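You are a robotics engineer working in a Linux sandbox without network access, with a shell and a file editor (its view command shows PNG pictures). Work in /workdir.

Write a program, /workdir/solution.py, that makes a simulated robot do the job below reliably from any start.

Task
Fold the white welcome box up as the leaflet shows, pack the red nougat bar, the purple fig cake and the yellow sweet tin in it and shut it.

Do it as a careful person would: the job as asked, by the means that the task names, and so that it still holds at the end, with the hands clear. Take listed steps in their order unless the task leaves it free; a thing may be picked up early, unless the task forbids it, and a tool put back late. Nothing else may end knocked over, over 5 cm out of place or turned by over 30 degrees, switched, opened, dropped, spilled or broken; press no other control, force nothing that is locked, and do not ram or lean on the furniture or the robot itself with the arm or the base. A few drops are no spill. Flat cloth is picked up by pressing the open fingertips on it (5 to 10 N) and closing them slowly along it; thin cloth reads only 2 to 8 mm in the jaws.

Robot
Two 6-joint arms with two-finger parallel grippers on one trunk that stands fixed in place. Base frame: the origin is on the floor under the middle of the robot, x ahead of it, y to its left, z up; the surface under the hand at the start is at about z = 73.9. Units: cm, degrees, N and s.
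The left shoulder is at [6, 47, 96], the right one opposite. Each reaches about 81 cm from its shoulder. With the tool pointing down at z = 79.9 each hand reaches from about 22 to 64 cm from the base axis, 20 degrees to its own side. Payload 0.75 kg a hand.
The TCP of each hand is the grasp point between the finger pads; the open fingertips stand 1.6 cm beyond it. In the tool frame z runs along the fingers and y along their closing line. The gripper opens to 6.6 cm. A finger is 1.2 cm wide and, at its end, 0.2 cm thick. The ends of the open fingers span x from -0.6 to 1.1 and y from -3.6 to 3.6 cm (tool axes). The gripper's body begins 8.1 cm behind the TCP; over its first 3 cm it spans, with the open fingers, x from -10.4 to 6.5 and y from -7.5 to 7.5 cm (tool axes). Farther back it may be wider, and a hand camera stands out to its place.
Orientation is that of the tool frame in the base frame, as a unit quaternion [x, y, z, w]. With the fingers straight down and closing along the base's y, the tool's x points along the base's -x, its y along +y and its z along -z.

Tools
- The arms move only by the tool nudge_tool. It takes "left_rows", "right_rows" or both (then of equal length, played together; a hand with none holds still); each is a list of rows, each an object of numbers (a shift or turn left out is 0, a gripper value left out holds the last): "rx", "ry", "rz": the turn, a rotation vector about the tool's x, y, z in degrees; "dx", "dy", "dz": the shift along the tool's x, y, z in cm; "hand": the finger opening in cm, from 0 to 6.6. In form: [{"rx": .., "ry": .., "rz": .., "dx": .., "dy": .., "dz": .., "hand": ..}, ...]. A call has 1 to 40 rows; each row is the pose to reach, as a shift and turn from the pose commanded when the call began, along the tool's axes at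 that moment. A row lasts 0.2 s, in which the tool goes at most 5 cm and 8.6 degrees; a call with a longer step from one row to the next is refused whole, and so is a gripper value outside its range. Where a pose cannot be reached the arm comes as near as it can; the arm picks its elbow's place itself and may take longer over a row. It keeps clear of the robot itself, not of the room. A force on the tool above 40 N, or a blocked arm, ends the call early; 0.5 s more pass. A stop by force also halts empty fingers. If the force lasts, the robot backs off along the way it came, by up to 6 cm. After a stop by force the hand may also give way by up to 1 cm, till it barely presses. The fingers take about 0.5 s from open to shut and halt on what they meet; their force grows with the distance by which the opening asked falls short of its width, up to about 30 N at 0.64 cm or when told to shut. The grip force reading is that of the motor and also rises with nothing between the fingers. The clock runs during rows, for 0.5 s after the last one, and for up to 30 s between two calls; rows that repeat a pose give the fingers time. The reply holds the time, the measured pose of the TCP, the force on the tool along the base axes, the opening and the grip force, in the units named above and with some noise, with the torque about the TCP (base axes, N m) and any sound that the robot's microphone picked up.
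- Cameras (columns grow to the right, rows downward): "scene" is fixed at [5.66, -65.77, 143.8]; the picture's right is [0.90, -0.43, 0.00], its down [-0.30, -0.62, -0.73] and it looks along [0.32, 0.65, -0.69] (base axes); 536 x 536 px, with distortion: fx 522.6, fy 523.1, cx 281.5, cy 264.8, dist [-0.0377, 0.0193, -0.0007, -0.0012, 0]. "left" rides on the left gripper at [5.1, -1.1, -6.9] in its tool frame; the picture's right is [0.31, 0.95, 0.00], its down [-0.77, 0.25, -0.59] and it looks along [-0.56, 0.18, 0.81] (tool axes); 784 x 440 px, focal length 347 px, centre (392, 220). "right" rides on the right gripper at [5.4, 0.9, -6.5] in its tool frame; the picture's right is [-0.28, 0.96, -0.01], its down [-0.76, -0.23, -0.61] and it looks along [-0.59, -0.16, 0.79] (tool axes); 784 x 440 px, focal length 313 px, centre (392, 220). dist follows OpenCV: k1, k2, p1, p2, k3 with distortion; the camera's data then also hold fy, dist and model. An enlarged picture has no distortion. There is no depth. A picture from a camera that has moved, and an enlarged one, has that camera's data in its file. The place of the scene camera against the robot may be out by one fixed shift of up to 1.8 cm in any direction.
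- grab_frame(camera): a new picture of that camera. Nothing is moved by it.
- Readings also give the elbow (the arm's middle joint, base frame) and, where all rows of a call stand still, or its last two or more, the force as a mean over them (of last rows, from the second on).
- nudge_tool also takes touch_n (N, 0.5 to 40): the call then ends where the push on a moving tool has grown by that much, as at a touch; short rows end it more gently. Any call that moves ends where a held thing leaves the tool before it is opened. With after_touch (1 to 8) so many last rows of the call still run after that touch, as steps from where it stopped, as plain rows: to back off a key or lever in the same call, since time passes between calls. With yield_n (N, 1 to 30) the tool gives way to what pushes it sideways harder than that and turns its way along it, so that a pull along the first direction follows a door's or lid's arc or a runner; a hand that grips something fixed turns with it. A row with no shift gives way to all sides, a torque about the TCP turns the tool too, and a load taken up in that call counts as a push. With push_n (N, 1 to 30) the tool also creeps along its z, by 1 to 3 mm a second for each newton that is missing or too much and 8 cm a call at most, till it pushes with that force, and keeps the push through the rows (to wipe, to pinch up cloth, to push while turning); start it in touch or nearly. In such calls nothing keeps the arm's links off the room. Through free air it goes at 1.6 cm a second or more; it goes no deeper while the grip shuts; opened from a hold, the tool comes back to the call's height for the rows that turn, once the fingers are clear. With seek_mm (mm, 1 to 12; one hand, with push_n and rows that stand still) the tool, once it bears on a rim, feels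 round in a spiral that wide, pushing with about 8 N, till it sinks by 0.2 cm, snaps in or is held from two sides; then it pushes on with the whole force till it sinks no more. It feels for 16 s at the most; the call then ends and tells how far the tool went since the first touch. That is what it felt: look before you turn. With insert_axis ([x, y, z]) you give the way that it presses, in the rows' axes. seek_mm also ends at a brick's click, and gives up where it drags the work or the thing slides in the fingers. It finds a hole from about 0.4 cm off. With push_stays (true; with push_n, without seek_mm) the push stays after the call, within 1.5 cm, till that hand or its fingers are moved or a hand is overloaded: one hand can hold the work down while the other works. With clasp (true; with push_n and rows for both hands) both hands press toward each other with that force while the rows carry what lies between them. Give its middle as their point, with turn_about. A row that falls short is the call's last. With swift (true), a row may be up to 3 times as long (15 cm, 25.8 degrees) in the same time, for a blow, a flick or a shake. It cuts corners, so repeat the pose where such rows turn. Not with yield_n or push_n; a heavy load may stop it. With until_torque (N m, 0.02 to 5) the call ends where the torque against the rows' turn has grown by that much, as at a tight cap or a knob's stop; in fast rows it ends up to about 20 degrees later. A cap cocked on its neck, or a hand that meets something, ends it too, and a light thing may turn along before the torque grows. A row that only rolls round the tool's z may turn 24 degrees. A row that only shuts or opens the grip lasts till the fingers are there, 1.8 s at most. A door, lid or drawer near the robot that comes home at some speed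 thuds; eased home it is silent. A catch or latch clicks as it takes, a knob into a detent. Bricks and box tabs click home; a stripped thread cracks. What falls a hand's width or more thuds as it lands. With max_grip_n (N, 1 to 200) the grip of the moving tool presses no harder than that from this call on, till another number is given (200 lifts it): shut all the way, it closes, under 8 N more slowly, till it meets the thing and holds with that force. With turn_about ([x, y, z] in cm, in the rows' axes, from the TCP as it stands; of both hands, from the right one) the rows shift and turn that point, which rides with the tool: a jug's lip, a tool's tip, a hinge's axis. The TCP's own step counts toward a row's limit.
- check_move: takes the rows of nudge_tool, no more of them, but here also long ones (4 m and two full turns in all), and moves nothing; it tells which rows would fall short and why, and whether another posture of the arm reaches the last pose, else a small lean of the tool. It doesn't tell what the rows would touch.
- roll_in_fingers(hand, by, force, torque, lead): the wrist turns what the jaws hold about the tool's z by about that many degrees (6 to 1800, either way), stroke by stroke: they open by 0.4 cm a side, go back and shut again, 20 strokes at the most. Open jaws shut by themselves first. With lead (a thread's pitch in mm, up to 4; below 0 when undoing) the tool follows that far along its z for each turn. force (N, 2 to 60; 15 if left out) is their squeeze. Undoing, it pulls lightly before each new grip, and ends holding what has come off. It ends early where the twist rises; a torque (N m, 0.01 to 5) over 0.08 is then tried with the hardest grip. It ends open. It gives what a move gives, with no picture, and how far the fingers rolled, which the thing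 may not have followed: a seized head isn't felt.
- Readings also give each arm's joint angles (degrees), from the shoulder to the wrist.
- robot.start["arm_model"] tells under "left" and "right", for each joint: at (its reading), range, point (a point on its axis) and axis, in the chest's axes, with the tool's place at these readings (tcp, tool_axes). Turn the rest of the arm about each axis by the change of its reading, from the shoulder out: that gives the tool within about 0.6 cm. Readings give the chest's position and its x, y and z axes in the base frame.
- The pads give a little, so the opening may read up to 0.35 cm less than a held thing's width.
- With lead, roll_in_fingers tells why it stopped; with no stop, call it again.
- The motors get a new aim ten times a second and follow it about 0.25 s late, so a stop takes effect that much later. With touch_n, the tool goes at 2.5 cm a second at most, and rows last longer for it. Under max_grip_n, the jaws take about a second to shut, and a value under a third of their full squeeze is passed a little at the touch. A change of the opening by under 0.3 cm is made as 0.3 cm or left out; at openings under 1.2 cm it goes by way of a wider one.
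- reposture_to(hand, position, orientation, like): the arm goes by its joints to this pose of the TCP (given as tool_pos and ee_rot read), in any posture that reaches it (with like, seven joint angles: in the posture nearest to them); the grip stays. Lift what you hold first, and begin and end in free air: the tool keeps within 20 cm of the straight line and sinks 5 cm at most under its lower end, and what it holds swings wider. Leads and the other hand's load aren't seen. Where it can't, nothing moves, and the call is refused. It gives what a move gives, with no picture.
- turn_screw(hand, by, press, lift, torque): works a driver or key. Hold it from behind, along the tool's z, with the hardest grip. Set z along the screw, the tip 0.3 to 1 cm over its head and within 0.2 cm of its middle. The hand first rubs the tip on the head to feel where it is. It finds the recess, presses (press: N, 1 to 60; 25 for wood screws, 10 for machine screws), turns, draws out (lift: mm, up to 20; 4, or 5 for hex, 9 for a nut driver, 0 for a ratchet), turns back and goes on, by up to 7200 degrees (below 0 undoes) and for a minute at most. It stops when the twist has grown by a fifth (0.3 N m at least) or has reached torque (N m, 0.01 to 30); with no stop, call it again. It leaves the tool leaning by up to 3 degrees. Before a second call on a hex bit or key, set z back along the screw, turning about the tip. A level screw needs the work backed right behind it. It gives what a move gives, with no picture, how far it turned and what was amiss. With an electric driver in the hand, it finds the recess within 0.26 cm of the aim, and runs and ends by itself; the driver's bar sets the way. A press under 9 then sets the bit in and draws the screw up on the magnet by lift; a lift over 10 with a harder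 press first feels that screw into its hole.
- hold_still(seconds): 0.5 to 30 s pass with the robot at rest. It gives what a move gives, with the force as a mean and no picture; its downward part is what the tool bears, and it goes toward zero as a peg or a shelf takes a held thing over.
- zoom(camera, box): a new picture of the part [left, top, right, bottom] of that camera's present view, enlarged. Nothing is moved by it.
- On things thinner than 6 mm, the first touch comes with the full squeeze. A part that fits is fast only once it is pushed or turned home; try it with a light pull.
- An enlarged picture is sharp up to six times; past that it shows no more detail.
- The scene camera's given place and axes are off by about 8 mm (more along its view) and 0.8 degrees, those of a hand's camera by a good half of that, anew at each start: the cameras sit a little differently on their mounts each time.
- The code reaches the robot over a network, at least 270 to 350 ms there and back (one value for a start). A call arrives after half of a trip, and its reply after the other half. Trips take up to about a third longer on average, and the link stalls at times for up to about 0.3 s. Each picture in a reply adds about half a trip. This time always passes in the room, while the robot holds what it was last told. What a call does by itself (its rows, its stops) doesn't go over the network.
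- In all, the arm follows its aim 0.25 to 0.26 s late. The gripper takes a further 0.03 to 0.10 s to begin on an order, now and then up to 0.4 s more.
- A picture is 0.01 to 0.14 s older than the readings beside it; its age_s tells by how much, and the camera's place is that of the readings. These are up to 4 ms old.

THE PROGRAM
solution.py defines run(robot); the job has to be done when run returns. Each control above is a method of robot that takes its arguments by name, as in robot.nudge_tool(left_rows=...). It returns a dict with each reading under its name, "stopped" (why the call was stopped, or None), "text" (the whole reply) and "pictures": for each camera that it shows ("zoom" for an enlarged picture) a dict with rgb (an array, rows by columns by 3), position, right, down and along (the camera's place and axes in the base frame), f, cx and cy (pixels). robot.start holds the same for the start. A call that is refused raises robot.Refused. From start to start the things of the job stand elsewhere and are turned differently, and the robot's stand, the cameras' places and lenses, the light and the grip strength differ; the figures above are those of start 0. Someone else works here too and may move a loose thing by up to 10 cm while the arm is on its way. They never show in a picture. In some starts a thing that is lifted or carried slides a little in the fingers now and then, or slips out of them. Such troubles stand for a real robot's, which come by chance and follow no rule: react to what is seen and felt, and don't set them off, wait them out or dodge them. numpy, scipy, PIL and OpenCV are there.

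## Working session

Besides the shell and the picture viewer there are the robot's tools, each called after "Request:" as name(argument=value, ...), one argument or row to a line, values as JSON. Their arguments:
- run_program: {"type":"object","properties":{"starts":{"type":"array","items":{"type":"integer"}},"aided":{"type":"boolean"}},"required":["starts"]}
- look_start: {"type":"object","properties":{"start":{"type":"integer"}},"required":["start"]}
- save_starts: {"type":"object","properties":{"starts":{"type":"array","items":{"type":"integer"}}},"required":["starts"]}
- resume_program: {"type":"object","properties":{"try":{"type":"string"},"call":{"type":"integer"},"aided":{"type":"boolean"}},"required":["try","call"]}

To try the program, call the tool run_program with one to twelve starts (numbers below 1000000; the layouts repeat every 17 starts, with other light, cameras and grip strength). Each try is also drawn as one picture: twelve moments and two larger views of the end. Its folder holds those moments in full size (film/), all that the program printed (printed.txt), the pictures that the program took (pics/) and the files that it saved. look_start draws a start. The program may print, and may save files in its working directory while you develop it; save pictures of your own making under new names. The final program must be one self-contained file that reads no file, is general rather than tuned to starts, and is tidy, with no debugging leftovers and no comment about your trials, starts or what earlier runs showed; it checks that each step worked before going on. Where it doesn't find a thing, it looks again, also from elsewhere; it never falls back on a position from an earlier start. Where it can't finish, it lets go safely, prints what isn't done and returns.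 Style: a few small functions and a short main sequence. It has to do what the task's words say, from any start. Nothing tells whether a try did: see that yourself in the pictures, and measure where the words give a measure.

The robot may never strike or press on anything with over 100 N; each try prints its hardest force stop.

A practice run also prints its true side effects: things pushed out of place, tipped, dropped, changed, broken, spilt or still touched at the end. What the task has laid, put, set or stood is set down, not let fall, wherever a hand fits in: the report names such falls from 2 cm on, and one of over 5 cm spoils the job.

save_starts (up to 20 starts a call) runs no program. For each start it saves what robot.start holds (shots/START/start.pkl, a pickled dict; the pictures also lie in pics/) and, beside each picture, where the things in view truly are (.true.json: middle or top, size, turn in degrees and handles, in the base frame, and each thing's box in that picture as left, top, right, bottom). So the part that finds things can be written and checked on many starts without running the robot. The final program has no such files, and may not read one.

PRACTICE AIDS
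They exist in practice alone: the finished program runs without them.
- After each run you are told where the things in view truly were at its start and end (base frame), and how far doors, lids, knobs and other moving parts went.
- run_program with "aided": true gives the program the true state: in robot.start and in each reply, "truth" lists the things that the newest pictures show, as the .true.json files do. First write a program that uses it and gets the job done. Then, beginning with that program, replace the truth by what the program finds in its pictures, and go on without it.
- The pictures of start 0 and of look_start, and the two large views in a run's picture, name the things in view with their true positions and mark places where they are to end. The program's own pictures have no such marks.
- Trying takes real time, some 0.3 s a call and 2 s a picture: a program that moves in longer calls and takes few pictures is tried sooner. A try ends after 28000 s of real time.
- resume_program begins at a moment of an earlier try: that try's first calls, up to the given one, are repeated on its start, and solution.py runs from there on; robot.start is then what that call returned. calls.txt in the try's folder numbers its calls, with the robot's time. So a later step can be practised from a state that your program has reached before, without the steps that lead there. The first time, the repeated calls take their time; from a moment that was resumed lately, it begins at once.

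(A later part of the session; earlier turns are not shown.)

Request:
run_program(
  starts=[8,5,1,12,3],
  aided=true,
)

```text
start 8: the program ran to its end; ended at 329 s after 158 calls; force stops 0; side effects: none; picture: runs/069_start8/film.png
truly, at the start (base frame, cm): white welcome box middle [42.2, -15.2, 74.9], turned 146.0 degrees; red nougat bar middle [35.0, 7.5, 75.7], turned 68.0 degrees; white welcome box inside top [42.1, -15.3, 75.1], turned 146.0 degrees; purple fig cake middle [44.7, 17.9, 75.8], turned 172.0 degrees; yellow sweet tin middle [44.7, 10.7, 75.8], turned -64.0 degrees; white welcome box back wall middle [35.9, -24.5, 74.9], turned to -0.0 degrees (shut 90.0, open 0.0); white welcome box right side middle [33.4, -9.1, 74.9], turned to 0.0 degrees (shut 90.0, open 0.0); white welcome box left side middle [51.1, -21.2, 74.9], turned to -0.0 degrees (shut 90.0, open 0.0); white welcome box left back ear middle [44.7, -30.5, 74.9], turned to 0.0 degrees (shut 90.0, open 0.0); white welcome box lid middle [29.8, -33.3, 74.9], turned to 0.0 degrees (shut 90.0, open 0.0); white welcome box front wall middle [48.6, -5.9, 74.9], turned to -0.0 degrees (shut 90.0, open 0.0); white welcome box right lid wing middle [21.7, -28.1, 74.9], turned to 0.0 degrees (shut 90.0, open 0.0); white welcome box right front ear middle [39.7, 0.1, 74.9], turned to -0.0 degrees (shut 90.0, open 0.0); white welcome box wall top middle [50.2, -3.5, 74.9], turned to -0.0 degrees (shut 90.0, open 0.0); white welcome box left lid wing middle [37.6, -39.0, 74.9], turned to 0.0 degrees (shut 90.0, open 0.0); white welcome box left front ear middle [57.4, -11.9, 74.9], turned to -0.0 degrees (shut 90.0, open 0.0)
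truly, at the end (base frame, cm): white welcome box middle [42.2, -15.2, 74.9], turned 146.0 degrees; red nougat bar middle [34.2, 35.5, 75.7], turned 91.0 degrees; white welcome box inside top [42.1, -15.3, 75.1], turned 146.0 degrees; purple fig cake middle [42.7, 31.5, 75.8], turned -180.0 degrees; yellow sweet tin middle [44.7, 10.7, 75.8], turned -64.0 degrees; white welcome box right front ear middle [39.7, 0.1, 74.9], turned to -0.0 degrees (shut 90.0, open 0.0); white welcome box inner wall middle [51.8, -1.2, 74.9], turned to -0.0 degrees (shut 90.0, open 0.0); white welcome box wall top middle [50.2, -3.5, 74.9], turned to -0.0 degrees (shut 90.0, open 0.0); white welcome box front wall middle [48.6, -5.9, 74.9], turned to -0.0 degrees (shut 90.0, open 0.0); tennis ball middle [64.0, 20.6, 78.5], turned 125.0 degrees; blue trinket dish middle [64.0, 20.6, 75.8], turned -55.0 degrees; white welcome box lid middle [29.8, -33.3, 74.9], turned to 0.0 degrees (shut 90.0, open 0.0); white welcome box left lid wing middle [37.6, -39.0, 74.9], turned to 0.0 degrees (shut 90.0, open 0.0); white welcome box right side middle [33.4, -9.1, 74.9], turned to 0.0 degrees (shut 90.0, open 0.0); white welcome box lid flap middle [24.1, -41.7, 74.9], turned to 0.0 degrees (shut 90.0, open 0.0); white welcome box back wall middle [35.9, -24.5, 74.9], turned to -0.0 degrees (shut 90.0, open 0.0)
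truly, parts that move: white welcome box back wall turns from 90 (shut) to 0 (open) degrees: -0 at the start, -0 to -0 on the way, -0 at the end; white welcome box right side turns from 90 (shut) to 0 (open) degrees: 0 at the start, 0 to 0 on the way, 0 at the end; white welcome box left side turns from 90 (shut) to 0 (open) degrees: -0 at the start, -0 to -0 on the way, -0 at the end; white welcome box left back ear turns from 90 (shut) to 0 (open) degrees: 0 at the start, 0 to 0 on the way, 0 at the end; white welcome box lid turns from 90 (shut) to 0 (open) degrees: 0 at the start, 0 to 0 on the way, 0 at the end; white welcome box front wall turns from 90 (shut) to 0 (open) degrees: -0 at the start, -0 to -0 on the way, -0 at the end; white welcome box right lid wing turns from 90 (shut) to 0 (open) degrees: 0 at the start, 0 to 0 on the way, 0 at the end; white welcome box right front ear turns from 90 (shut) to 0 (open) degrees: -0 at the start, -0 to -0 on the way, -0 at the end

start 5: the program ran to its end; ended at 1822 s after 769 calls; force stops 0; side effects: none; picture: runs/069_start5/film.png
truly, at the start (base frame, cm): white welcome box middle [44.4, -16.1, 73.5], turned -173.0 degrees; red nougat bar middle [28.2, 9.2, 74.3], turned -108.0 degrees; white welcome box inside top [44.4, -16.3, 73.7], turned -173.0 degrees; purple fig cake middle [44.3, 10.0, 74.4], turned 17.0 degrees; yellow sweet tin middle [34.8, 9.1, 74.4], turned -111.0 degrees; white welcome box back wall middle [45.8, -27.3, 73.5], turned to -0.0 degrees (shut 90.0, open 0.0); white welcome box right side middle [33.8, -17.5, 73.5], turned to -0.0 degrees (shut 90.0, open 0.0); white welcome box right back ear middle [35.2, -28.6, 73.5], turned to 0.0 degrees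 (shut 90.0, open 0.0); white welcome box left side middle [55.0, -14.8, 73.5], turned to -0.0 degrees (shut 90.0, open 0.0); white welcome box left back ear middle [56.4, -25.9, 73.5], turned to 0.0 degrees (shut 90.0, open 0.0); white welcome box front wall middle [43.0, -5.0, 73.5], turned to -0.0 degrees (shut 90.0, open 0.0); white welcome box right front ear middle [32.4, -6.3, 73.5], turned to -0.0 degrees (shut 90.0, open 0.0); white welcome box lid middle [47.1, -37.9, 73.5], turned to 0.0 degrees (shut 90.0, open 0.0); white welcome box right lid wing middle [37.5, -39.4, 73.5], turned to 0.0 degrees (shut 90.0, open 0.0); white welcome box wall top middle [42.7, -2.1, 73.5], turned to -0.0 degrees (shut 90.0, open 0.0); white welcome box left front ear middle [53.6, -3.7, 73.5], turned to -0.0 degrees (shut 90.0, open 0.0)
truly, at the end (base frame, cm): white welcome box wall top middle [37.9, 9.7, 78.7], turned to 83.1 degrees (shut 90.0, open 0.0); white welcome box front wall middle [37.9, 10.0, 76.1], turned to 89.5 degrees (shut 90.0, open 0.0); white welcome box inner wall middle [37.9, 9.3, 76.2], turned to 96.0 degrees (shut 90.0, open 0.0); white welcome box back wall middle [37.5, -7.4, 76.1], turned to 87.7 degrees (shut 90.0, open 0.0); white welcome box lid middle [37.6, 0.6, 78.3], turned to 94.6 degrees (shut 90.0, open 0.0); white welcome box right side middle [29.5, 1.6, 76.1], turned to 89.6 degrees (shut 90.0, open 0.0); white welcome box right lid wing middle [30.2, 1.1, 76.3], turned to 96.0 degrees (shut 90.0, open 0.0); white welcome box left lid wing middle [45.3, 0.7, 76.3], turned to 90.8 degrees (shut 90.0, open 0.0); white welcome box left side middle [45.8, 1.2, 76.1], turned to 90.6 degrees (shut 90.0, open 0.0); tennis ball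 middle [57.0, 15.3, 77.1], turned 20.0 degrees; blue trinket dish middle [57.0, 15.3, 74.4], turned -160.0 degrees; box leaflet middle [74.0, -15.5, 86.6], turned -93.0 degrees
truly, parts that move: white welcome box back wall turns from 90 (shut) to 0 (open) degrees: -0 at the start, -10.1 to 90.5 on the way, 87.7 at the end; white welcome box right side turns from 90 (shut) to 0 (open) degrees: -0 at the start, -0.1 to 137.8 on the way, 89.6 at the end; white welcome box right back ear turns from 90 (shut) to 0 (open) degrees: 0 at the start, -7.9 to 158.6 on the way, 89.5 at the end; white welcome box left side turns from 90 (shut) to 0 (open) degrees: -0 at the start, -0.1 to 140.5 on the way, 90.6 at the end; white welcome box left back ear turns from 90 (shut) to 0 (open) degrees: 0 at the start, -10.3 to 158.3 on the way, 89.5 at the end; white welcome box front wall turns from 90 (shut) to 0 (open) degrees: -0 at the start, -0 to 90.4 on the way, 89.5 at the end; white welcome box right front ear turns from 90 (shut) to 0 (open) degrees: -0 at the start, -7.6 to 162.1 on the way, 89.6 at the end; white welcome box lid turns from 90 (shut) to 0 (open) degrees: 0 at the start, -6.2 to 94.7 on the way, 94.6 at the end

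start 1: the program ran to its end; ended at 1808 s after 764 calls; force stops 3, the hardest at 40 N; side effects: none; picture: runs/069_start1/film.png
truly, at the start (base frame, cm): white welcome box middle [40.7, -24.0, 74.0], turned 162.0 degrees; red nougat bar middle [38.0, 25.9, 74.8], turned -131.0 degrees; white welcome box inside top [40.7, -24.1, 74.1], turned 162.0 degrees; purple fig cake middle [44.0, 9.7, 74.8], turned 175.0 degrees; yellow sweet tin middle [32.3, 7.5, 74.8], turned 10.0 degrees; white welcome box right front ear middle [33.9, -10.0, 74.0], turned to -0.0 degrees (shut 90.0, open 0.0); white welcome box right side middle [30.5, -20.8, 74.0], turned to -0.0 degrees (shut 90.0, open 0.0); white welcome box inner wall middle [45.8, -7.8, 74.0], turned to -0.0 degrees (shut 90.0, open 0.0); white welcome box wall top middle [45.0, -10.5, 74.0], turned to -0.0 degrees (shut 90.0, open 0.0); white welcome box front wall middle [44.1, -13.3, 74.0], turned to -0.0 degrees (shut 90.0, open 0.0); white welcome box right back ear middle [27.1, -31.4, 74.0], turned to 0.0 degrees (shut 90.0, open 0.0); white welcome box back wall middle [37.3, -34.7, 74.0], turned to -0.0 degrees (shut 90.0, open 0.0); tennis ball middle [60.6, 10.1, 77.5], turned 108.0 degrees; white welcome box left side middle [50.9, -27.2, 74.0], turned to -0.0 degrees (shut 90.0, open 0.0); blue trinket dish middle [60.6, 10.1, 74.8], turned -72.0 degrees; white welcome box left front ear middle [54.3, -16.5, 74.0], turned to -0.0 degrees (shut 90.0, open 0.0)
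truly, at the end (base frame, cm): white welcome box middle [37.5, 1.2, 74.0], turned -179.0 degrees; white welcome box wall top middle [37.3, 9.5, 79.1], turned to 76.9 degrees (shut 90.0, open 0.0); white welcome box front wall middle [37.3, 9.9, 76.5], turned to 89.6 degrees (shut 90.0, open 0.0); white welcome box inner wall middle [37.3, 9.2, 76.7], turned to 102.1 degrees (shut 90.0, open 0.0); white welcome box back wall middle [37.7, -7.6, 76.5], turned to 87.7 degrees (shut 90.0, open 0.0); white welcome box lid middle [37.5, 0.5, 78.7], turned to 94.6 degrees (shut 90.0, open 0.0); white welcome box right side middle [29.3, 1.0, 76.5], turned to 89.7 degrees (shut 90.0, open 0.0); white welcome box right lid wing middle [30.0, 0.6, 76.7], turned to 96.7 degrees (shut 90.0, open 0.0); white welcome box left lid wing middle [45.2, 0.9, 76.7], turned to 90.7 degrees (shut 90.0, open 0.0); white welcome box left side middle [45.6, 1.4, 76.5], turned to 89.7 degrees (shut 90.0, open 0.0); tennis ball middle [60.6, 10.1, 77.5], turned 108.0 degrees; blue trinket dish middle [60.6, 10.1, 74.8], turned -72.0 degrees; box leaflet middle [73.9, -24.2, 87.1], turned -84.0 degrees
truly, parts that move: white welcome box right front ear turns from 90 (shut) to 0 (open) degrees: -0 at the start, -1.1 to 161.6 on the way, 89.6 at the end; white welcome box right side turns from 90 (shut) to 0 (open) degrees: -0 at the start, -0 to 133.3 on the way, 89.7 at the end; white welcome box inner wall turns from 90 (shut) to 0 (open) degrees: -0 at the start, -0 to 120.8 on the way, 102.1 at the end; white welcome box wall top turns from 90 (shut) to 0 (open) degrees: -0 at the start, -0 to 84 on the way, 76.9 at the end; white welcome box front wall turns from 90 (shut) to 0 (open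) degrees: -0 at the start, -0.3 to 92.5 on the way, 89.6 at the end; white welcome box right back ear turns from 90 (shut) to 0 (open) degrees: 0 at the start, 0 to 160.2 on the way, 89.5 at the end; white welcome box back wall turns from 90 (shut) to 0 (open) degrees: -0 at the start, -10.1 to 90.5 on the way, 87.7 at the end; white welcome box left side turns from 90 (shut) to 0 (open) degrees: -0 at the start, -0.2 to 132.2 on the way, 89.7 at the end

start 12: the program ran to its end; ended at 1471 s after 658 calls; force stops 7, the hardest at 40 N; side effects: ball was pushed out of place; picture: runs/069_start12/film.png
truly, at the start (base frame, cm): white welcome box middle [32.3, -22.4, 73.5], turned -161.0 degrees; red nougat bar middle [23.7, 2.5, 74.3], turned 150.0 degrees; white welcome box inside top [32.3, -22.6, 73.6], turned -161.0 degrees; purple fig cake middle [34.0, 11.5, 74.3], turned 117.0 degrees; yellow sweet tin middle [47.8, -2.0, 74.3], turned -72.0 degrees; box leaflet middle [63.9, -41.5, 86.6], turned -84.0 degrees; white welcome box left back ear middle [46.1, -29.5, 73.5], turned to 0.0 degrees (shut 90.0, open 0.0); white welcome box left lid wing middle [48.7, -40.3, 73.5], turned to 0.0 degrees (shut 90.0, open 0.0); white welcome box back wall middle [36.0, -33.1, 73.5], turned to -0.0 degrees (shut 90.0, open 0.0); white welcome box lid middle [39.4, -43.2, 73.5], turned to 0.0 degrees (shut 90.0, open 0.0); tennis ball middle [49.9, 16.0, 77.0], turned 43.0 degrees; white welcome box left side middle [42.4, -18.9, 73.5], turned to -0.0 degrees (shut 90.0, open 0.0); white welcome box inner wall middle [26.8, -6.4, 73.5], turned to -0.0 degrees (shut 90.0, open 0.0); white welcome box left front ear middle [38.7,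 -8.3, 73.5], turned to -0.0 degrees (shut 90.0, open 0.0); white welcome box wall top middle [27.7, -9.1, 73.5], turned to -0.0 degrees (shut 90.0, open 0.0); blue trinket dish middle [49.9, 16.0, 74.3], turned -137.0 degrees
truly, at the end (base frame, cm): white welcome box middle [35.1, -4.3, 73.5], turned 179.0 degrees; red nougat bar middle [32.5, 32.1, 74.3], turned 179.0 degrees; white welcome box inside top [35.1, -4.4, 73.6], turned 179.0 degrees; purple fig cake middle [43.6, 31.1, 74.3], turned 149.0 degrees; white welcome box inner wall middle [35.3, 6.2, 80.3], turned to 25.9 degrees (shut 90.0, open 0.0); white welcome box wall top middle [35.3, 7.5, 77.8], turned to 45.0 degrees (shut 90.0, open 0.0); white welcome box lid middle [34.7, -26.2, 73.5], turned to -0.0 degrees (shut 90.0, open 0.0); white welcome box front wall middle [35.3, 6.0, 75.5], turned to 51.5 degrees (shut 90.0, open 0.0); white welcome box right front ear middle [29.7, 4.3, 76.4], turned to 87.8 degrees (shut 90.0, open 0.0); white welcome box right back ear middle [29.3, -12.9, 76.4], turned to 81.0 degrees (shut 90.0, open 0.0); white welcome box left back ear middle [41.0, -13.6, 76.5], turned to 70.5 degrees (shut 90.0, open 0.0); white welcome box back wall middle [34.9, -15.5, 73.5], turned to -0.0 degrees (shut 90.0, open 0.0); white welcome box right lid wing middle [25.1, -26.3, 73.5], turned to 1.2 degrees (shut 90.0, open 0.0); white welcome box left front ear middle [41.1, 4.1, 76.6], turned to 87.8 degrees (shut 90.0, open 0.0); white welcome box left lid wing middle [44.4, -26.7, 73.5], turned to 0.9 degrees (shut 90.0, open 0.0); white welcome box lid flap middle [34.6, -36.4, 73.5], turned to 0.3 degrees (shut 90.0, open 0.0)
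truly, parts that move: white welcome box left back ear turns from 90 (shut) to 0 (open) degrees: 0 at the start, -11.2 to 158.8 on the way, 70.5 at the end; white welcome box left lid wing turns from 90 (shut) to 0 (open) degrees: 0 at the start, 0 to 1 on the way, 0.9 at the end; white welcome box back wall turns from 90 (shut) to 0 (open) degrees: -0 at the start, -0.6 to 3.6 on the way, -0 at the end; white welcome box lid turns from 90 (shut) to 0 (open) degrees: 0 at the start, -0.2 to 1 on the way, -0 at the end; white welcome box left side turns from 90 (shut) to 0 (open) degrees: -0 at the start, -0 to 141.5 on the way, 77.9 at the end; white welcome box inner wall turns from 90 (shut) to 0 (open) degrees: -0 at the start, -0.1 to 42.4 on the way, 25.9 at the end; white welcome box left front ear turns from 90 (shut) to 0 (open) degrees: -0 at the start, -10.3 to 163.2 on the way, 87.8 at the end; white welcome box wall top turns from 90 (shut) to 0 (open) degrees: -0 at the start, -0 to 79.9 on the way, 45 at the end

start 3: the program ran to its end; ended at 1369 s after 564 calls; force stops 2, the hardest at 40 N; side effects: none; picture: runs/069_start3/film.png
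truly, at the start (base frame, cm): white welcome box middle [31.2, -18.4, 74.9], turned 170.0 degrees; red nougat bar middle [22.5, 12.9, 75.7], turned 67.0 degrees; white welcome box inside top [31.2, -18.6, 75.1], turned 170.0 degrees; purple fig cake middle [37.6, 10.1, 75.8], turned 109.0 degrees; yellow sweet tin middle [40.5, 21.8, 75.8], turned 32.0 degrees; tennis ball middle [50.6, 12.6, 78.5], turned 104.0 degrees; white welcome box inner wall middle [34.2, -1.7, 74.9], turned to -0.0 degrees (shut 90.0, open 0.0); white welcome box wall top middle [33.7, -4.5, 74.9], turned to -0.0 degrees (shut 90.0, open 0.0); blue trinket dish middle [50.6, 12.6, 75.8], turned -76.0 degrees; white welcome box front wall middle [33.2, -7.4, 74.9], turned to -0.0 degrees (shut 90.0, open 0.0); white welcome box right front ear middle [22.7, -5.4, 74.9], turned to -0.0 degrees (shut 90.0, open 0.0); white welcome box right side middle [20.6, -16.5, 74.9], turned to -0.0 degrees (shut 90.0, open 0.0); white welcome box left side middle [41.7, -20.3, 74.9], turned to -0.0 degrees (shut 90.0, open 0.0); white welcome box left front ear middle [43.7, -9.3, 74.9], turned to -0.0 degrees (shut 90.0, open 0.0); white welcome box back wall middle [29.2, -29.4, 74.9], turned to -0.0 degrees (shut 90.0, open 0.0); white welcome box left back ear middle [39.7, -31.3, 74.9], turned to 0.0 degrees (shut 90.0, open 0.0)
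truly, at the end (base frame, cm): white welcome box middle [31.9, 10.8, 74.9], turned 147.0 degrees; red nougat bar middle [33.3, 31.7, 75.7], turned 90.0 degrees; white welcome box inside top [31.8, 10.7, 75.1], turned 147.0 degrees; purple fig cake middle [41.5, 30.8, 75.8], turned 120.0 degrees; yellow sweet tin middle [28.4, 41.3, 75.8], turned 60.0 degrees; white welcome box inner wall middle [37.2, 18.9, 81.2], turned to 29.8 degrees (shut 90.0, open 0.0); white welcome box wall top middle [38.3, 20.6, 79.3], turned to 58.9 degrees (shut 90.0, open 0.0); white welcome box right front ear middle [31.5, 21.1, 78.1], turned to 88.2 degrees (shut 90.0, open 0.0); white welcome box front wall middle [37.5, 19.4, 77.0], turned to 52.0 degrees (shut 90.0, open 0.0); white welcome box right side middle [24.5, 15.6, 77.4], turned to 76.0 degrees (shut 90.0, open 0.0); white welcome box left front ear middle [41.3, 14.7, 78.0], turned to 88.8 degrees (shut 90.0, open 0.0); white welcome box right back ear middle [22.3, 7.2, 78.1], turned to 90.9 degrees (shut 90.0, open 0.0); white welcome box left side middle [39.1, 6.1, 77.5], turned to 78.8 degrees (shut 90.0, open 0.0); box leaflet middle [59.3, -30.4, 88.0], turned -93.0 degrees; tennis ball middle [50.8, 12.7, 78.5], turned 106.0 degrees; white welcome box left lid wing middle [27.8, -13.1, 74.9], turned to 0.5 degrees (shut 90.0, open 0.0)
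truly, parts that move: white welcome box inner wall turns from 90 (shut) to 0 (open) degrees: -0 at the start, -0 to 56 on the way, 29.8 at the end; white welcome box wall top turns from 90 (shut) to 0 (open) degrees: -0 at the start, -0.1 to 99.6 on the way, 58.9 at the end; white welcome box front wall turns from 90 (shut) to 0 (open) degrees: -0 at the start, -0.1 to 90.6 on the way, 52 at the end; white welcome box right front ear turns from 90 (shut) to 0 (open) degrees: -0 at the start, -1.4 to 160.6 on the way, 88.2 at the end; white welcome box right side turns from 90 (shut) to 0 (open) degrees: -0 at the start, -0.9 to 131.5 on the way, 76 at the end; white welcome box left side turns from 90 (shut) to 0 (open) degrees: -0 at the start, -0.1 to 137.6 on the way, 78.8 at the end; white welcome box left front ear turns from 90 (shut) to 0 (open) degrees: -0 at the start, -6.1 to 163.7 on the way, 88.8 at the end; white welcome box back wall turns from 90 (shut) to 0 (open) degrees: -0 at the start, -14.4 to 2.2 on the way, -0.5 at the end
```

```bash
cd /workdir; for s in 5 1; do echo == $s; grep -v '^~' runs/069_start$s/log.txt | sed -n '/CHECKPOINT 2/,$p' | sed 's/  */ /g' | cut -c1-200; done
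```

```text
== 5
CHECKPOINT 2 call 377 time 859.4
 see #383 0.81 [ 34.8 -11.09] -0.1 err [ 0.3 -0.7] 
 see #400 0.68 [ 34.94 -11.39] -0.3 err [ 0.2 -0.8] front=51/45 top=-3/24 inner=0/8 side+=81 backE+=91/87 side-=78 backE-=92/88
 see #417 0.79 [ 34.77 -11.2 ] -0.3 err [ 0.3 -0.6] front=50/46 top=17/25 inner=11/8 side+=80 backE+=90/87 side-=78 backE-=91/88
 see #423 0.88 [35.18 -4.21] 0.5 err [ 0.4 -0.6] top=17/25
roll front=57 top=26 inner=8 side+=92 side-=92 frontE+=90 frontE-=89 backE+=75 backE-=90 [34.5, -3.5, 73.5] 0.0 l [ 0.28 0.17 -0.09] [-8 6 2] 1.88 r [ 0.62 -0.38 -0.19] [-4 -4 20] 4.19
roll front=84 top=33 inner=10 side+=92 side-=92 frontE+=90 frontE-=90 backE+=75 backE-=90 [34.5, -3.5, 73.5] 0.0 l [-0.18 -0.27 -0. ] [-3 6 5] 2.24 r [ 0.62 -0.38 -0.19] [-4 -3 20] 4.19
roll front=87 top=43 inner=14 side+=92 side-=92 frontE+=90 frontE-=90 backE+=75 backE-=90 [34.5, -3.5, 73.5] 0.0 l [-0.21 -0.45 0.12] [-2 4 5] 3.83 r [ 0.63 -0.37 -0.19] [-4 -4 21] 4.19
roll front=90 top=51 inner=16 side+=92 side-=92 frontE+=90 frontE-=90 backE+=75 backE-=90 [34.5, -3.5, 73.5] 0.0 l [-0.24 -0.57 0.31] [-3 2 7] 4.82 r [ 0.63 -0.37 -0.19] [-4 -5 20] 4.19
roll front=86 top=76 inner=19 side+=92 side-=92 frontE+=90 frontE-=90 backE+=75 backE-=90 [34.5, -3.5, 73.5] 0.0 l [-0.23 -0.28 0.06] [-4 4 7] 5.15 r [ 0.63 -0.36 -0.19] [-4 -3 20] 4.19
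roll front=86 top=93 inner=20 side+=92 side-=92 frontE+=90 frontE-=90 backE+=75 backE-=89 [34.5, -3.6, 73.5] 0.0 l [ 0.13 -0.14 0.25] [-8 6 7] 4.65 r [ 0.73 -0.44 -0.3 ] [-4 -4 18] 3.89
roll front=88 top=91 inner=46 side+=92 side-=92 frontE+=90 frontE-=90 backE+=75 backE-=90 [34.6, -3.6, 73.5] 0.0 l [ 0.18 -0.15 0.21] [-8 6 6] 3.23 r [ 0.73 -0.43 -0.31] [-3 -4 18] 3.86
rolled front=89 top=95 inner=65 side+=92 side-=92 frontE+=90 frontE-=90 backE+=76 backE-=90 [34.6, -3.7, 73.5] 0.0 l [ 0.2 -0.33 0.41] [-8 10 5] 1.82 r [ 0.72 -0.43 -0.32] [-3 -3 18] 3.86
squeeze front=90 top=70 inner=110 side+=92 side-=92 frontE+=90 frontE-=90 backE+=73 backE-=91 [34.5, -4.0, 73.6] 0.0 l [ 0.1 -0.23 0.23] [ 10 -14 -6] 0.82 r [ 0.75 -0.45 -0.45] [ 1 1 15] 4.03
 !! 452 heard: click, click
press front=90 top=86 inner=95 side+=91 side-=91 frontE+=90 frontE-=90 backE+=68 backE-=78 [34.2, -3.7, 73.5] -1.0 l [-0.01 -0.1 0.03] [ 0 -1 3] 0.89 r [ 0.03 -0.25 -0.05] [ 4 7 25] 0.0
 see #464 0.62 [34.55 -4.45] -1.2 err [ 0.3 -0.6] front=82/90 top=88/85 inner=90/94 side+=88 backE+=89 side-=91 backE-=91/88
CHECKPOINT 3 call 464 time 1063.3
 see #469 0.51 [31.95 -4.75] 0.8 err [-0. -0.5] front=82/90
prise wing+ [ 0.11 -0.37 0.01] w 0.0 23.5 wing+=3
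 see #479 0.59 [31.53 -4.79] -0.1 err [ 0. -0.5] front=82/90 wing+=3
 see #485 0.65 [31.7 -4.93] -0.3 err [ 0.2 -0.6] front=82/90 wing+=3
 see #490 0.64 [31.72 -5.01] -0.2 err [ 0.1 -0.4] front=82/90
prise wing+ [ 0.1 -0.35 -0. ] w 3.96 6.1 wing+=76
 see #500 0.67 [31.31 -5.05] -1.7 err [ 0.1 -0.4] front=82/90 wing+=36
over wing+ 140 wing+=143 1.25 [8.6, 1.3, 24.3]
 see #507 0.65 [31.37 -5.03] -1.8 err [ 0.2 -0.4] front=81/90 wing+=77
over wing+ 176 wing+=172 2.24 [-4.5, -4.2, 23.2]
 see #514 0.63 [31.45 -5.02] -1.4 err [ 0.2 -0.4] front=81/90 wing+=94
 see #520 0.63 [31.5 -5.14] -1.4 err [ 0.2 -0.5] front=82/90 wing+=94/99
 see #525 0.61 [39.67 -5.57] -0.6 err [ 0.2 -0.6] front=82/90
prise wing- [-0.1 -0.09 0.02] w 4.06 4.4 wing-=85
 see #535 0.60 [40.33 -5.1 ] -0.3 err [ 0.1 -0.5] front=82/90 wing-=40
over wing- 140 wing-=145 1.32 [-18.8, -9.9, 30.0]
 see #542 0.52 [40.66 -4.93] 0.3 err [ 0.3 -0.5] front=81/90 wing-=79
over wing- 176 wing-=172 2.38 [1.9, 0.8, 25.8]
 see #549 0.52 [40.87 -5.01] 0.8 err [ 0.2 -0.7] front=81/90 wing-=92
 see #555 0.45 [40.99 -4.76] 0.8 err [ 0.3 -0.5] front=81/90 wing-=104/97
 see #560 0.57 [36.25 -4.82] 0.5 err [ 0.1 -0.5] front=81/90 inner=91/97
prise flap [0.4 0.19 0.03] w 4.09 7.4 flap=81
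 see #572 0.50 [36.03 -4.94] -0.8 err [ 0.3 -0.8] front=81/90 flap=41
over flap 115 flap=112 2.64 [-10.0, -8.9, 26.5]
 see #581 0.60 [35.93 -4.89] -0.4 err [ 0.2 -0.6] front=81/90 flap=61
 see #587 0.57 [36.08 -5.14] -0.5 err [ 0.4 -0.8] front=81/90 flap=62/59 wing-=104/97
CHECKPOINT 4 call 587 time 1383.1
 see #596 0.59 [36.5 -1.79] -0.6 err [ 0.4 -0.9] front=81/90 top=89/82 wing-=104/97
lid up back=66 lid=46
 see #617 0.51 [37.81 -1.57] -0.1 err [ 0.4 -1.2] front=81/90 top=89/82 back=4 lid=46/19 wing-=104/97
 see #626 0.46 [37.07 -1.14] -0.3 err [ 0.3 -0.5] front=81/90 top=89/82 inner=91/97 lid=46/18 wing-=104/97
lid up back=74 lid=40
 see #647 0.51 [37.98 -1.03] -1.1 err [ 0.4 -0.3] front=81/90 top=89/82 inner=91/97 back=5 lid=49/19 wing-=104/97
 see #656 0.53 [37.24 -0.91] 0.1 err [ 0.4 -0.5] front=81/90 top=89/82 lid=48/19 wing-=104/97
lid up back=76 lid=38
 see #677 0.48 [38.08 -1.95] -0.6 err [ 0.4 -1.5] front=81/90 top=89/82 back=37 lid=12/20 wing-=104/97
CHECKPOINT 5 call 677 time 1613.9
 see #681 0.47 [38.06 -0.92] -1.5 err [ 0.4 -0.4] front=81/90 top=89/82 lid=12/20 wing-=104/97
take red nougat bar [32.47 32.14] [ 0.08 -0.05 -0. ] -> [38.05 -4.53]
gripped 3.73 6.7 [-0.08 -0.04 -0.13]
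packed red nougat bar 0.13
 see #697 0.52 [38.09 -0.94] -1.7 err [ 0.4 -0.4] front=81/90 top=89/82 back=37/31 lid=12/20 wing-=103/97
take purple fig cake [40.92 30.85] [ 0.07 0.27 -0.11] -> [35.27 1.74]
gripped 4.69 5.8 [-0.14 -0.08 -0.11]
packed purple fig cake 0.16
 see #726 0.53 [38.05 -0.95] -1.5 err [ 0.4 -0.5] front=81/90 top=89/82 lid=12/20 wing-=103/97
take yellow sweet tin [39.65 39.18] [0.01 0.02 0.07] -> [41.41 1.26]
gripped 5.28 6.0 [ 0.04 0.03 -0.03]
packed yellow sweet tin 0.58
CHECKPOINT 6 call 737 time 1744.9
 see #741 0.56 [38.18 -1.48] -1.3 err [ 0.4 -0.8] front=81/90 top=89/82 back=10/31 lid=48/19 wing-=103/97
leaning back=90 lid=67 flap=59 wing+=91 wing-=97
backed back=90 lid=70 flap=59 wing+=91
tucked back=87 lid=85 flap=103 wing+=91
pressed back=88 lid=95 flap=85 wing+=91
 see #769 0.66 [37.81 0.11] -0.8 err [ 0.1 -1.3] top=90/83
CHECKPOINT 7 call 769 time 1821.4
== 1
CHECKPOINT 2 call 342 time 795.6
 see #348 0.69 [ 34.74 -10.81] -1.9 err [0.3 0.3] 
 see #365 0.65 [ 34.95 -10.67] -1.3 err [0.3 0.4] front=49/45 top=5/29 inner=4/2 side+=74 backE+=91/89 side-=73 backE-=91/88
 see #382 0.66 [ 34.99 -10.62] -0.8 err [0.3 0.4] front=49/46 top=3/30 inner=3 side+=74 backE+=91/88 side-=73 backE-=92/88
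 see #399 0.76 [ 35.04 -10.23] -0.2 err [0.3 0.4] front=51/47 top=13/31 inner=15/2 side+=74 backE+=91/88 side-=73 backE-=91/88
 see #405 0.81 [35.01 -3.89] -0.0 err [0.3 0.3] top=12/31 inner=14/1
roll front=57 top=31 inner=1 side+=82 side-=85 frontE+=89 frontE-=89 backE+=95 backE-=94 [34.7, -4.3, 74.0] -1.0 l [ 0.14 0.21 -0.15] [-8 5 1] 1.87 r [0.34 0.1 0.3 ] [-4 -3 22] 3.82
roll front=83 top=39 inner=3 side+=82 side-=85 frontE+=89 frontE-=89 backE+=95 backE-=94 [34.7, -4.3, 74.0] -1.0 l [-0.22 -0.22 0.02] [-5 7 3] 2.27 r [0.35 0.1 0.3 ] [-4 -3 22] 3.82
roll front=85 top=51 inner=6 side+=82 side-=85 frontE+=89 frontE-=89 backE+=95 backE-=94 [34.7, -4.3, 74.0] -1.0 l [-0.29 -0.33 0.11] [-5 6 6] 3.78 r [0.35 0.1 0.3 ] [-4 -3 22] 3.82
roll front=91 top=49 inner=6 side+=83 side-=85 frontE+=96 frontE-=93 backE+=95 backE-=94 [34.7, -4.3, 74.0] -1.0 l [-0.24 -0.73 1.11] [-8 8 15] 4.7 r [0.37 0.1 0.29] [-3 -3 22] 3.82
 !! 420 stopped in row 4 (left hand): the force on the tool passed its limit at 40 N (the readings are from after the stop); the commanded pose is now the measured one
 !! STOPPED 
 (roll_front if box.folds['front'] < 80 else press_tabs)(rig, box)
 ~~~~~~~~~~~~~~~~~~~~~~~~~~~~~~~~~~~~~~~~~~~~~~~~~~~~~~~^^^^^^^^^^
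 File "s Stopped('stopped in row 4 (left hand): the force on the tool passed its limit at 40 N (the
 see #431 0.13 [33.23 -0.28] 3.8 err [-0.9 10.9] front=51 top=44/31 inner=29/2 side+=76 backE+=89 side-=80/73 backE-=93/88
 see #431 0.75 [ 34.38 -10.79] -5.7 err [0.3 0.4] front=54/51 top=13/31 inner=17/2 side+=74 backE+=92/89 side-=73 backE-=92/88
 see #437 0.75 [35.16 -4.06] -6.5 err [0.3 0.3] top=12/31 inner=16/1
roll front=60 top=31 inner=1 side+=82 side-=85 frontE+=89 frontE-=89 backE+=93 backE-=92 [34.9, -4.4, 74.0] -7.0 l [ 0.11 0.22 -0.07] [-9 7 2] 1.97 r [ 0.3 -0.01 0.31] [-5 -4 24] 3.78
roll front=86 top=39 inner=3 side+=82 side-=85 frontE+=89 frontE-=89 backE+=93 backE-=92 [34.9, -4.4, 74.0] -7.0 l [-0.29 -0.4 -0.02] [-7 8 4] 2.37 r [ 0.3 -0.01 0.31] [-5 -4 23] 3.8
roll front=87 top=50 inner=6 side+=82 side-=85 frontE+=92 frontE-=89 backE+=93 backE-=92 [34.9, -4.4, 74.0] -7.0 l [-0.33 -0.5 0.16] [-5 6 5] 3.86 r [ 0.31 -0.01 0.31] [-5 -3 24] 3.78
roll front=92 top=48 inner=6 side+=82 side-=85 frontE+=101 frontE-=111 backE+=93 backE-=92 [34.9, -4.4, 74.0] -7.0 l [-0.25 -0.85 1.21] [-8 10 17] 4.79 r [ 0.34 -0.02 0.3 ] [-4 -3 24] 3.82
roll front=92 top=47 inner=5 side+=83 side-=85 frontE+=111 frontE-=127 backE+=96 backE-=93 [35.2, -4.7, 74.0] -9.0 l [ 0.22 -1.04 2.78] [-17 16 29] 4.96 r [ 0.47 -0.07 0.3 ] [-3 -3 22] 3.84
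 !! 454 stopped in row 3 (left hand): the force on the tool passed its limit at 40 N (the readings are from after the stop); the commanded pose is now the measured one
 !! STOPPED 
 (roll_front if box.folds['front'] < 80 else press_tabs)(rig, box)
 ~~~~~~~~~~~~~~~~~~~~~~~~~~~~~~~~~~~~~~~~~~~~~~~~~~~~~~~^^^^^^^^^^
 File "s Stopped('stopped in row 3 (left hand): the force on the tool passed its limit at 40 N (the
 see #465 0.70 [34.61 -8.24] -12.5 err [0.2 0.4] front=56/52 top=13/31 inner=14/1 side+=74 backE+=91/89 side-=73 backE-=91/88
 see #471 0.74 [34.96 -4. ] -12.4 err [0.3 0.4] top=13/31 inner=14/1
roll front=60 top=31 inner=1 side+=81 side-=85 frontE+=89 frontE-=89 backE+=95 backE-=94 [34.7, -4.4, 74.0] -13.0 l [ 0.12 0.25 -0.01] [-8 6 2] 1.89 r [0.28 0.03 0.38] [-2 -2 24] 4.05
roll front=86 top=38 inner=3 side+=81 side-=85 frontE+=89 frontE-=89 backE+=95 backE-=94 [34.7, -4.4, 74.0] -13.0 l [-0.36 -0.48 -0.11] [-6 8 3] 2.29 r [0.28 0.03 0.38] [-3 -2 24] 4.05
roll front=88 top=50 inner=6 side+=81 side-=85 frontE+=93 frontE-=90 backE+=95 backE-=94 [34.7, -4.4, 74.0] -13.0 l [-0.4 -0.68 0.1 ] [-7 7 4] 3.76 r [0.28 0.04 0.38] [-3 -2 24] 4.03
roll front=91 top=53 inner=10 side+=82 side-=85 frontE+=98 frontE-=94 backE+=95 backE-=94 [34.7, -4.4, 74.0] -13.0 l [-0.29 -0.67 0.37] [-7 5 7] 4.83 r [0.28 0.03 0.36] [-3 -2 24] 4.01
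roll front=91 top=52 inner=33 side+=82 side-=85 frontE+=97 frontE-=94 backE+=94 backE-=94 [34.7, -4.4, 74.0] -13.0 l [-0.21 -0.67 0.49] [-5 4 9] 5.23 r [0.31 0.02 0.34] [-3 -2 22] 3.99
 !! 488 stopped in row 4 (left hand): the held thing left the tool; the commanded pose is now the measured one
roll front=89 top=54 inner=62 side+=85 side-=85 frontE+=92 frontE-=91 backE+=89 backE-=88 [34.7, -4.4, 74.0] -13.0 l [ 0.03 -0.06 0.2 ] [-6 4 5] 4.7 r [ 0.32 -0.1 0.1 ] [-4 -5 23] 3.74
roll front=88 top=51 inner=88 side+=85 side-=86 frontE+=89 frontE-=89 backE+=88 backE-=88 [34.7, -4.4, 74.0] -13.0 l [ 0.16 -0.14 0.37] [-10 8 7] 3.04 r [ 0.32 -0.11 0.06] [-4 -2 22] 3.67
rolled front=89 top=56 inner=110 side+=87 side-=87 frontE+=90 frontE-=90 backE+=87 backE-=86 [34.7, -4.4, 74.0] -13.0 l [ 0.21 -0.2 0.42] [-10 14 7] 1.55 r [ 0.3 -0.14 -0.01] [-3 -2 21] 3.67
squeeze front=90 top=59 inner=121 side+=92 side-=92 frontE+=90 frontE-=90 backE+=67 backE-=82 [34.5, -4.5, 74.0] -13.0 l [-0.02 -0.15 -0.06] [ 12 -17 -7] 0.82 r [ 0.62 -0.53 -0.58] [ 1 1 14] 3.99
press front=90 top=75 inner=106 side+=90 side-=89 frontE+=90 frontE-=90 backE+=69 backE-=69 [34.3, -4.4, 74.0] -14.0 l [-0.03 -0.17 -0.03] [ 2 -3 3] 0.88 r [ 0.16 -0.25 -0.02] [-2 -6 25] 0.0
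 see #513 0.44 [34.28 -3.86] -14.6 err [0.1 0.4] front=39/90 top=25/75 inner=15/104 side+=85 backE+=90 side-=84 backE-=85/80
roll front=90 top=74 inner=105 side+=92 side-=92 frontE+=90 frontE-=90 backE+=92 backE-=84 [34.3, -4.3, 74.0] -15.0 l [ 0.05 0.09 -0.1 ] [ 1 0 -7] 2.79 r [ 0.4 -0.36 -0.02] [-3 -5 23] 4.05
roll front=90 top=74 inner=105 side+=92 side-=92 frontE+=90 frontE-=90 backE+=92 backE-=84 [34.3, -4.3, 74.0] -15.0 l [-0.59 -0.88 0.01] [-4 4 3] 3.19 r [ 0.4 -0.35 -0.02] [-3 -4 22] 4.05
roll front=90 top=73 inner=106 side+=92 side-=92 frontE+=90 frontE-=90 backE+=92 backE-=84 [34.3, -4.3, 74.0] -15.0 l [-0.44 -0.63 0.24] [-6 7 7] 4.28 r [ 0.42 -0.35 -0.01] [-4 -5 22] 4.05
roll front=90 top=73 inner=106 side+=92 side-=92 frontE+=90 frontE-=90 backE+=93 backE-=84 [34.4, -4.4, 74.0] -16.0 l [-0.14 -0.81 1.69] [-14 14 23] 4.85 r [ 0.49 -0.35 -0.04] [-3 -4 22] 4.05
 !! 528 stopped in row 4 (left hand): the force on the tool passed its limit at 40 N (the readings are from after the stop); the commanded pose is now the measured one
 !! STOPPED 
 (roll_front if box.folds['front'] < 80 else press_tabs)(rig, box)
 ~~~~~~~~~~~~~~~~~~~~~~~~~~~~~~~~~~~~~~~~~~~~~~~~~~~~~~~^^^^^^^^^^
 File "s Stopped('stopped in row 4 (left hand): the force on the tool passed its limit at 40 N (the
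 see #539 0.62 [34.8 -4.23] -16.9 err [0.2 0.4] front=90 top=86/72 inner=95/106 side+=89 backE+=88 side-=90 backE-=84/81
 !! 543 heard: click, click
press front=90 top=83 inner=96 side+=89 side-=89 frontE+=90 frontE-=90 backE+=86 backE-=81 [34.6, -4.5, 74.0] -17.0 l [0.08 0.08 0.03] [ 7 -9 -2] 6.59 r [ 0.15 -0.18 -0.16] [ 2 4 26] 0.0
 see #551 0.55 [34.87 -4.11] -17.0 err [0.3 0.5] front=92/90 top=95/84 inner=95 side+=90 backE+=86 side-=90 backE-=83
CHECKPOINT 3 call 551 time 1272.6
 see #555 0.55 [32.27 -4.75] 0.2 err [0.4 0.4] top=95/84
prise wing+ [ 0.08 -0.4 0.01] w 3.99 7.3 wing+=76
 see #565 0.58 [31.9 -4.6] -0.3 err [0.3 0.5] top=95/82 wing+=35
over wing+ 140 wing+=133 1.28 [10.4, 1.4, 22.8]
 see #572 0.53 [31.78 -4.67] -0.8 err [0.3 0.4] top=95/82 wing+=72
over wing+ 176 wing+=172 2.1 [-0.3, -0.2, 19.6]
 see #579 0.52 [31.77 -4.75] -0.7 err [0.3 0.5] top=95/82 wing+=98
 see #585 0.57 [31.74 -4.73] -0.7 err [0.2 0.5] top=95/81 wing+=98
 see #590 0.57 [39.9 -5.32] -0.6 err [0.3 0.5] top=95/81
prise wing- [-0. -0.08 0.02] w 4.07 8.5 wing-=82
 see #600 0.55 [40.43 -4.95] 0.6 err [0.3 0.5] top=95/80 inner=94/100 wing-=39
over wing- 140 wing-=146 1.28 [-18.6, -9.0, 29.4]
 see #607 0.50 [40.72 -4.79] 1.2 err [0.3 0.5] top=95/80 inner=94/101 wing-=79
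over wing- 176 wing-=172 2.35 [3.4, 2.3, 24.3]
 see #614 0.46 [40.8 -4.74] 1.4 err [0.3 0.6] top=95/80 inner=94/101 wing-=104
 see #620 0.53 [40.77 -4.76] 1.4 err [0.3 0.5] top=95/78 inner=94/100 wing-=101/97
 see #625 0.45 [36.63 -4.68] 1.1 err [0.3 0.4] top=95/79 inner=94/102
prise flap [ 0.65 0.12 -0. ] w 4.09 7.4 flap=79
 see #637 0.48 [36.4 -4.51] 0.7 err [0.3 0.4] top=95/79 inner=95/102 flap=39
over flap 115 flap=114 2.56 [-9.7, -9.8, 23.6]
 see #646 0.46 [36.41 -4.6 ] 0.8 err [0.3 0.5] top=95/79 inner=95/102 flap=60
 see #652 0.50 [36.36 -4.62] 0.8 err [0.3 0.5] top=95/77 inner=95/102 flap=60
CHECKPOINT 4 call 652 time 1538.5
 see #661 0.51 [36.55 -1.33] -0.6 err [0.2 0.5] top=95/76 inner=95/102
lid up back=89 lid=16
 see #682 0.54 [37.86 -0.78] 1.1 err [0.3 0.4] top=95/76 inner=94/102 back=30 lid=8/5
CHECKPOINT 5 call 682 time 1616.0
 see #688 0.48 [37.78 -0.75] 0.7 err [0.2 0.5] top=95/76 inner=94/102
take red nougat bar [30.48 32.07] [-0.05 -0.27 -0.13] -> [37.97 -4.35]
gripped 3.72 6.9 [ 0.13 -0.14 0.06]
packed red nougat bar 0.48
 see #704 0.50 [37.76 -0.65] 0.6 err [0.2 0.5] top=95/76 inner=94/102
take purple fig cake [39.09 31.09] [-0.02 -0. -0.12] -> [34.83 1.92]
gripped 4.68 6.1 [-0.02 0.09 -0.02]
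packed purple fig cake 0.19
 see #720 0.52 [37.78 -0.68] 0.7 err [0.2 0.5] top=95/76 inner=94/102
take yellow sweet tin [38.58 39.24] [-0.12 -0.04 -0.04] -> [41.06 1.66]
gripped 5.31 4.1 [-0.17 0.2 -0.1 ]
packed yellow sweet tin 0.38
CHECKPOINT 6 call 731 time 1728.5
 see #736 0.51 [37.83 -0.6 ] 0.8 err [0.2 0.6] top=95/76 inner=94/102 back=25 lid=15/5
leaning back=90 lid=66 flap=60 wing+=91 wing-=97
backed back=90 lid=71 flap=60 wing+=91
tucked back=88 lid=83 flap=104 wing+=91
pressed back=88 lid=94 flap=86 wing+=91
 see #764 0.49 [37.9 0.69] 1.2 err [ 0.4 -0.5] top=90/77 inner=90/102
CHECKPOINT 7 call 764 time 1807.2
```

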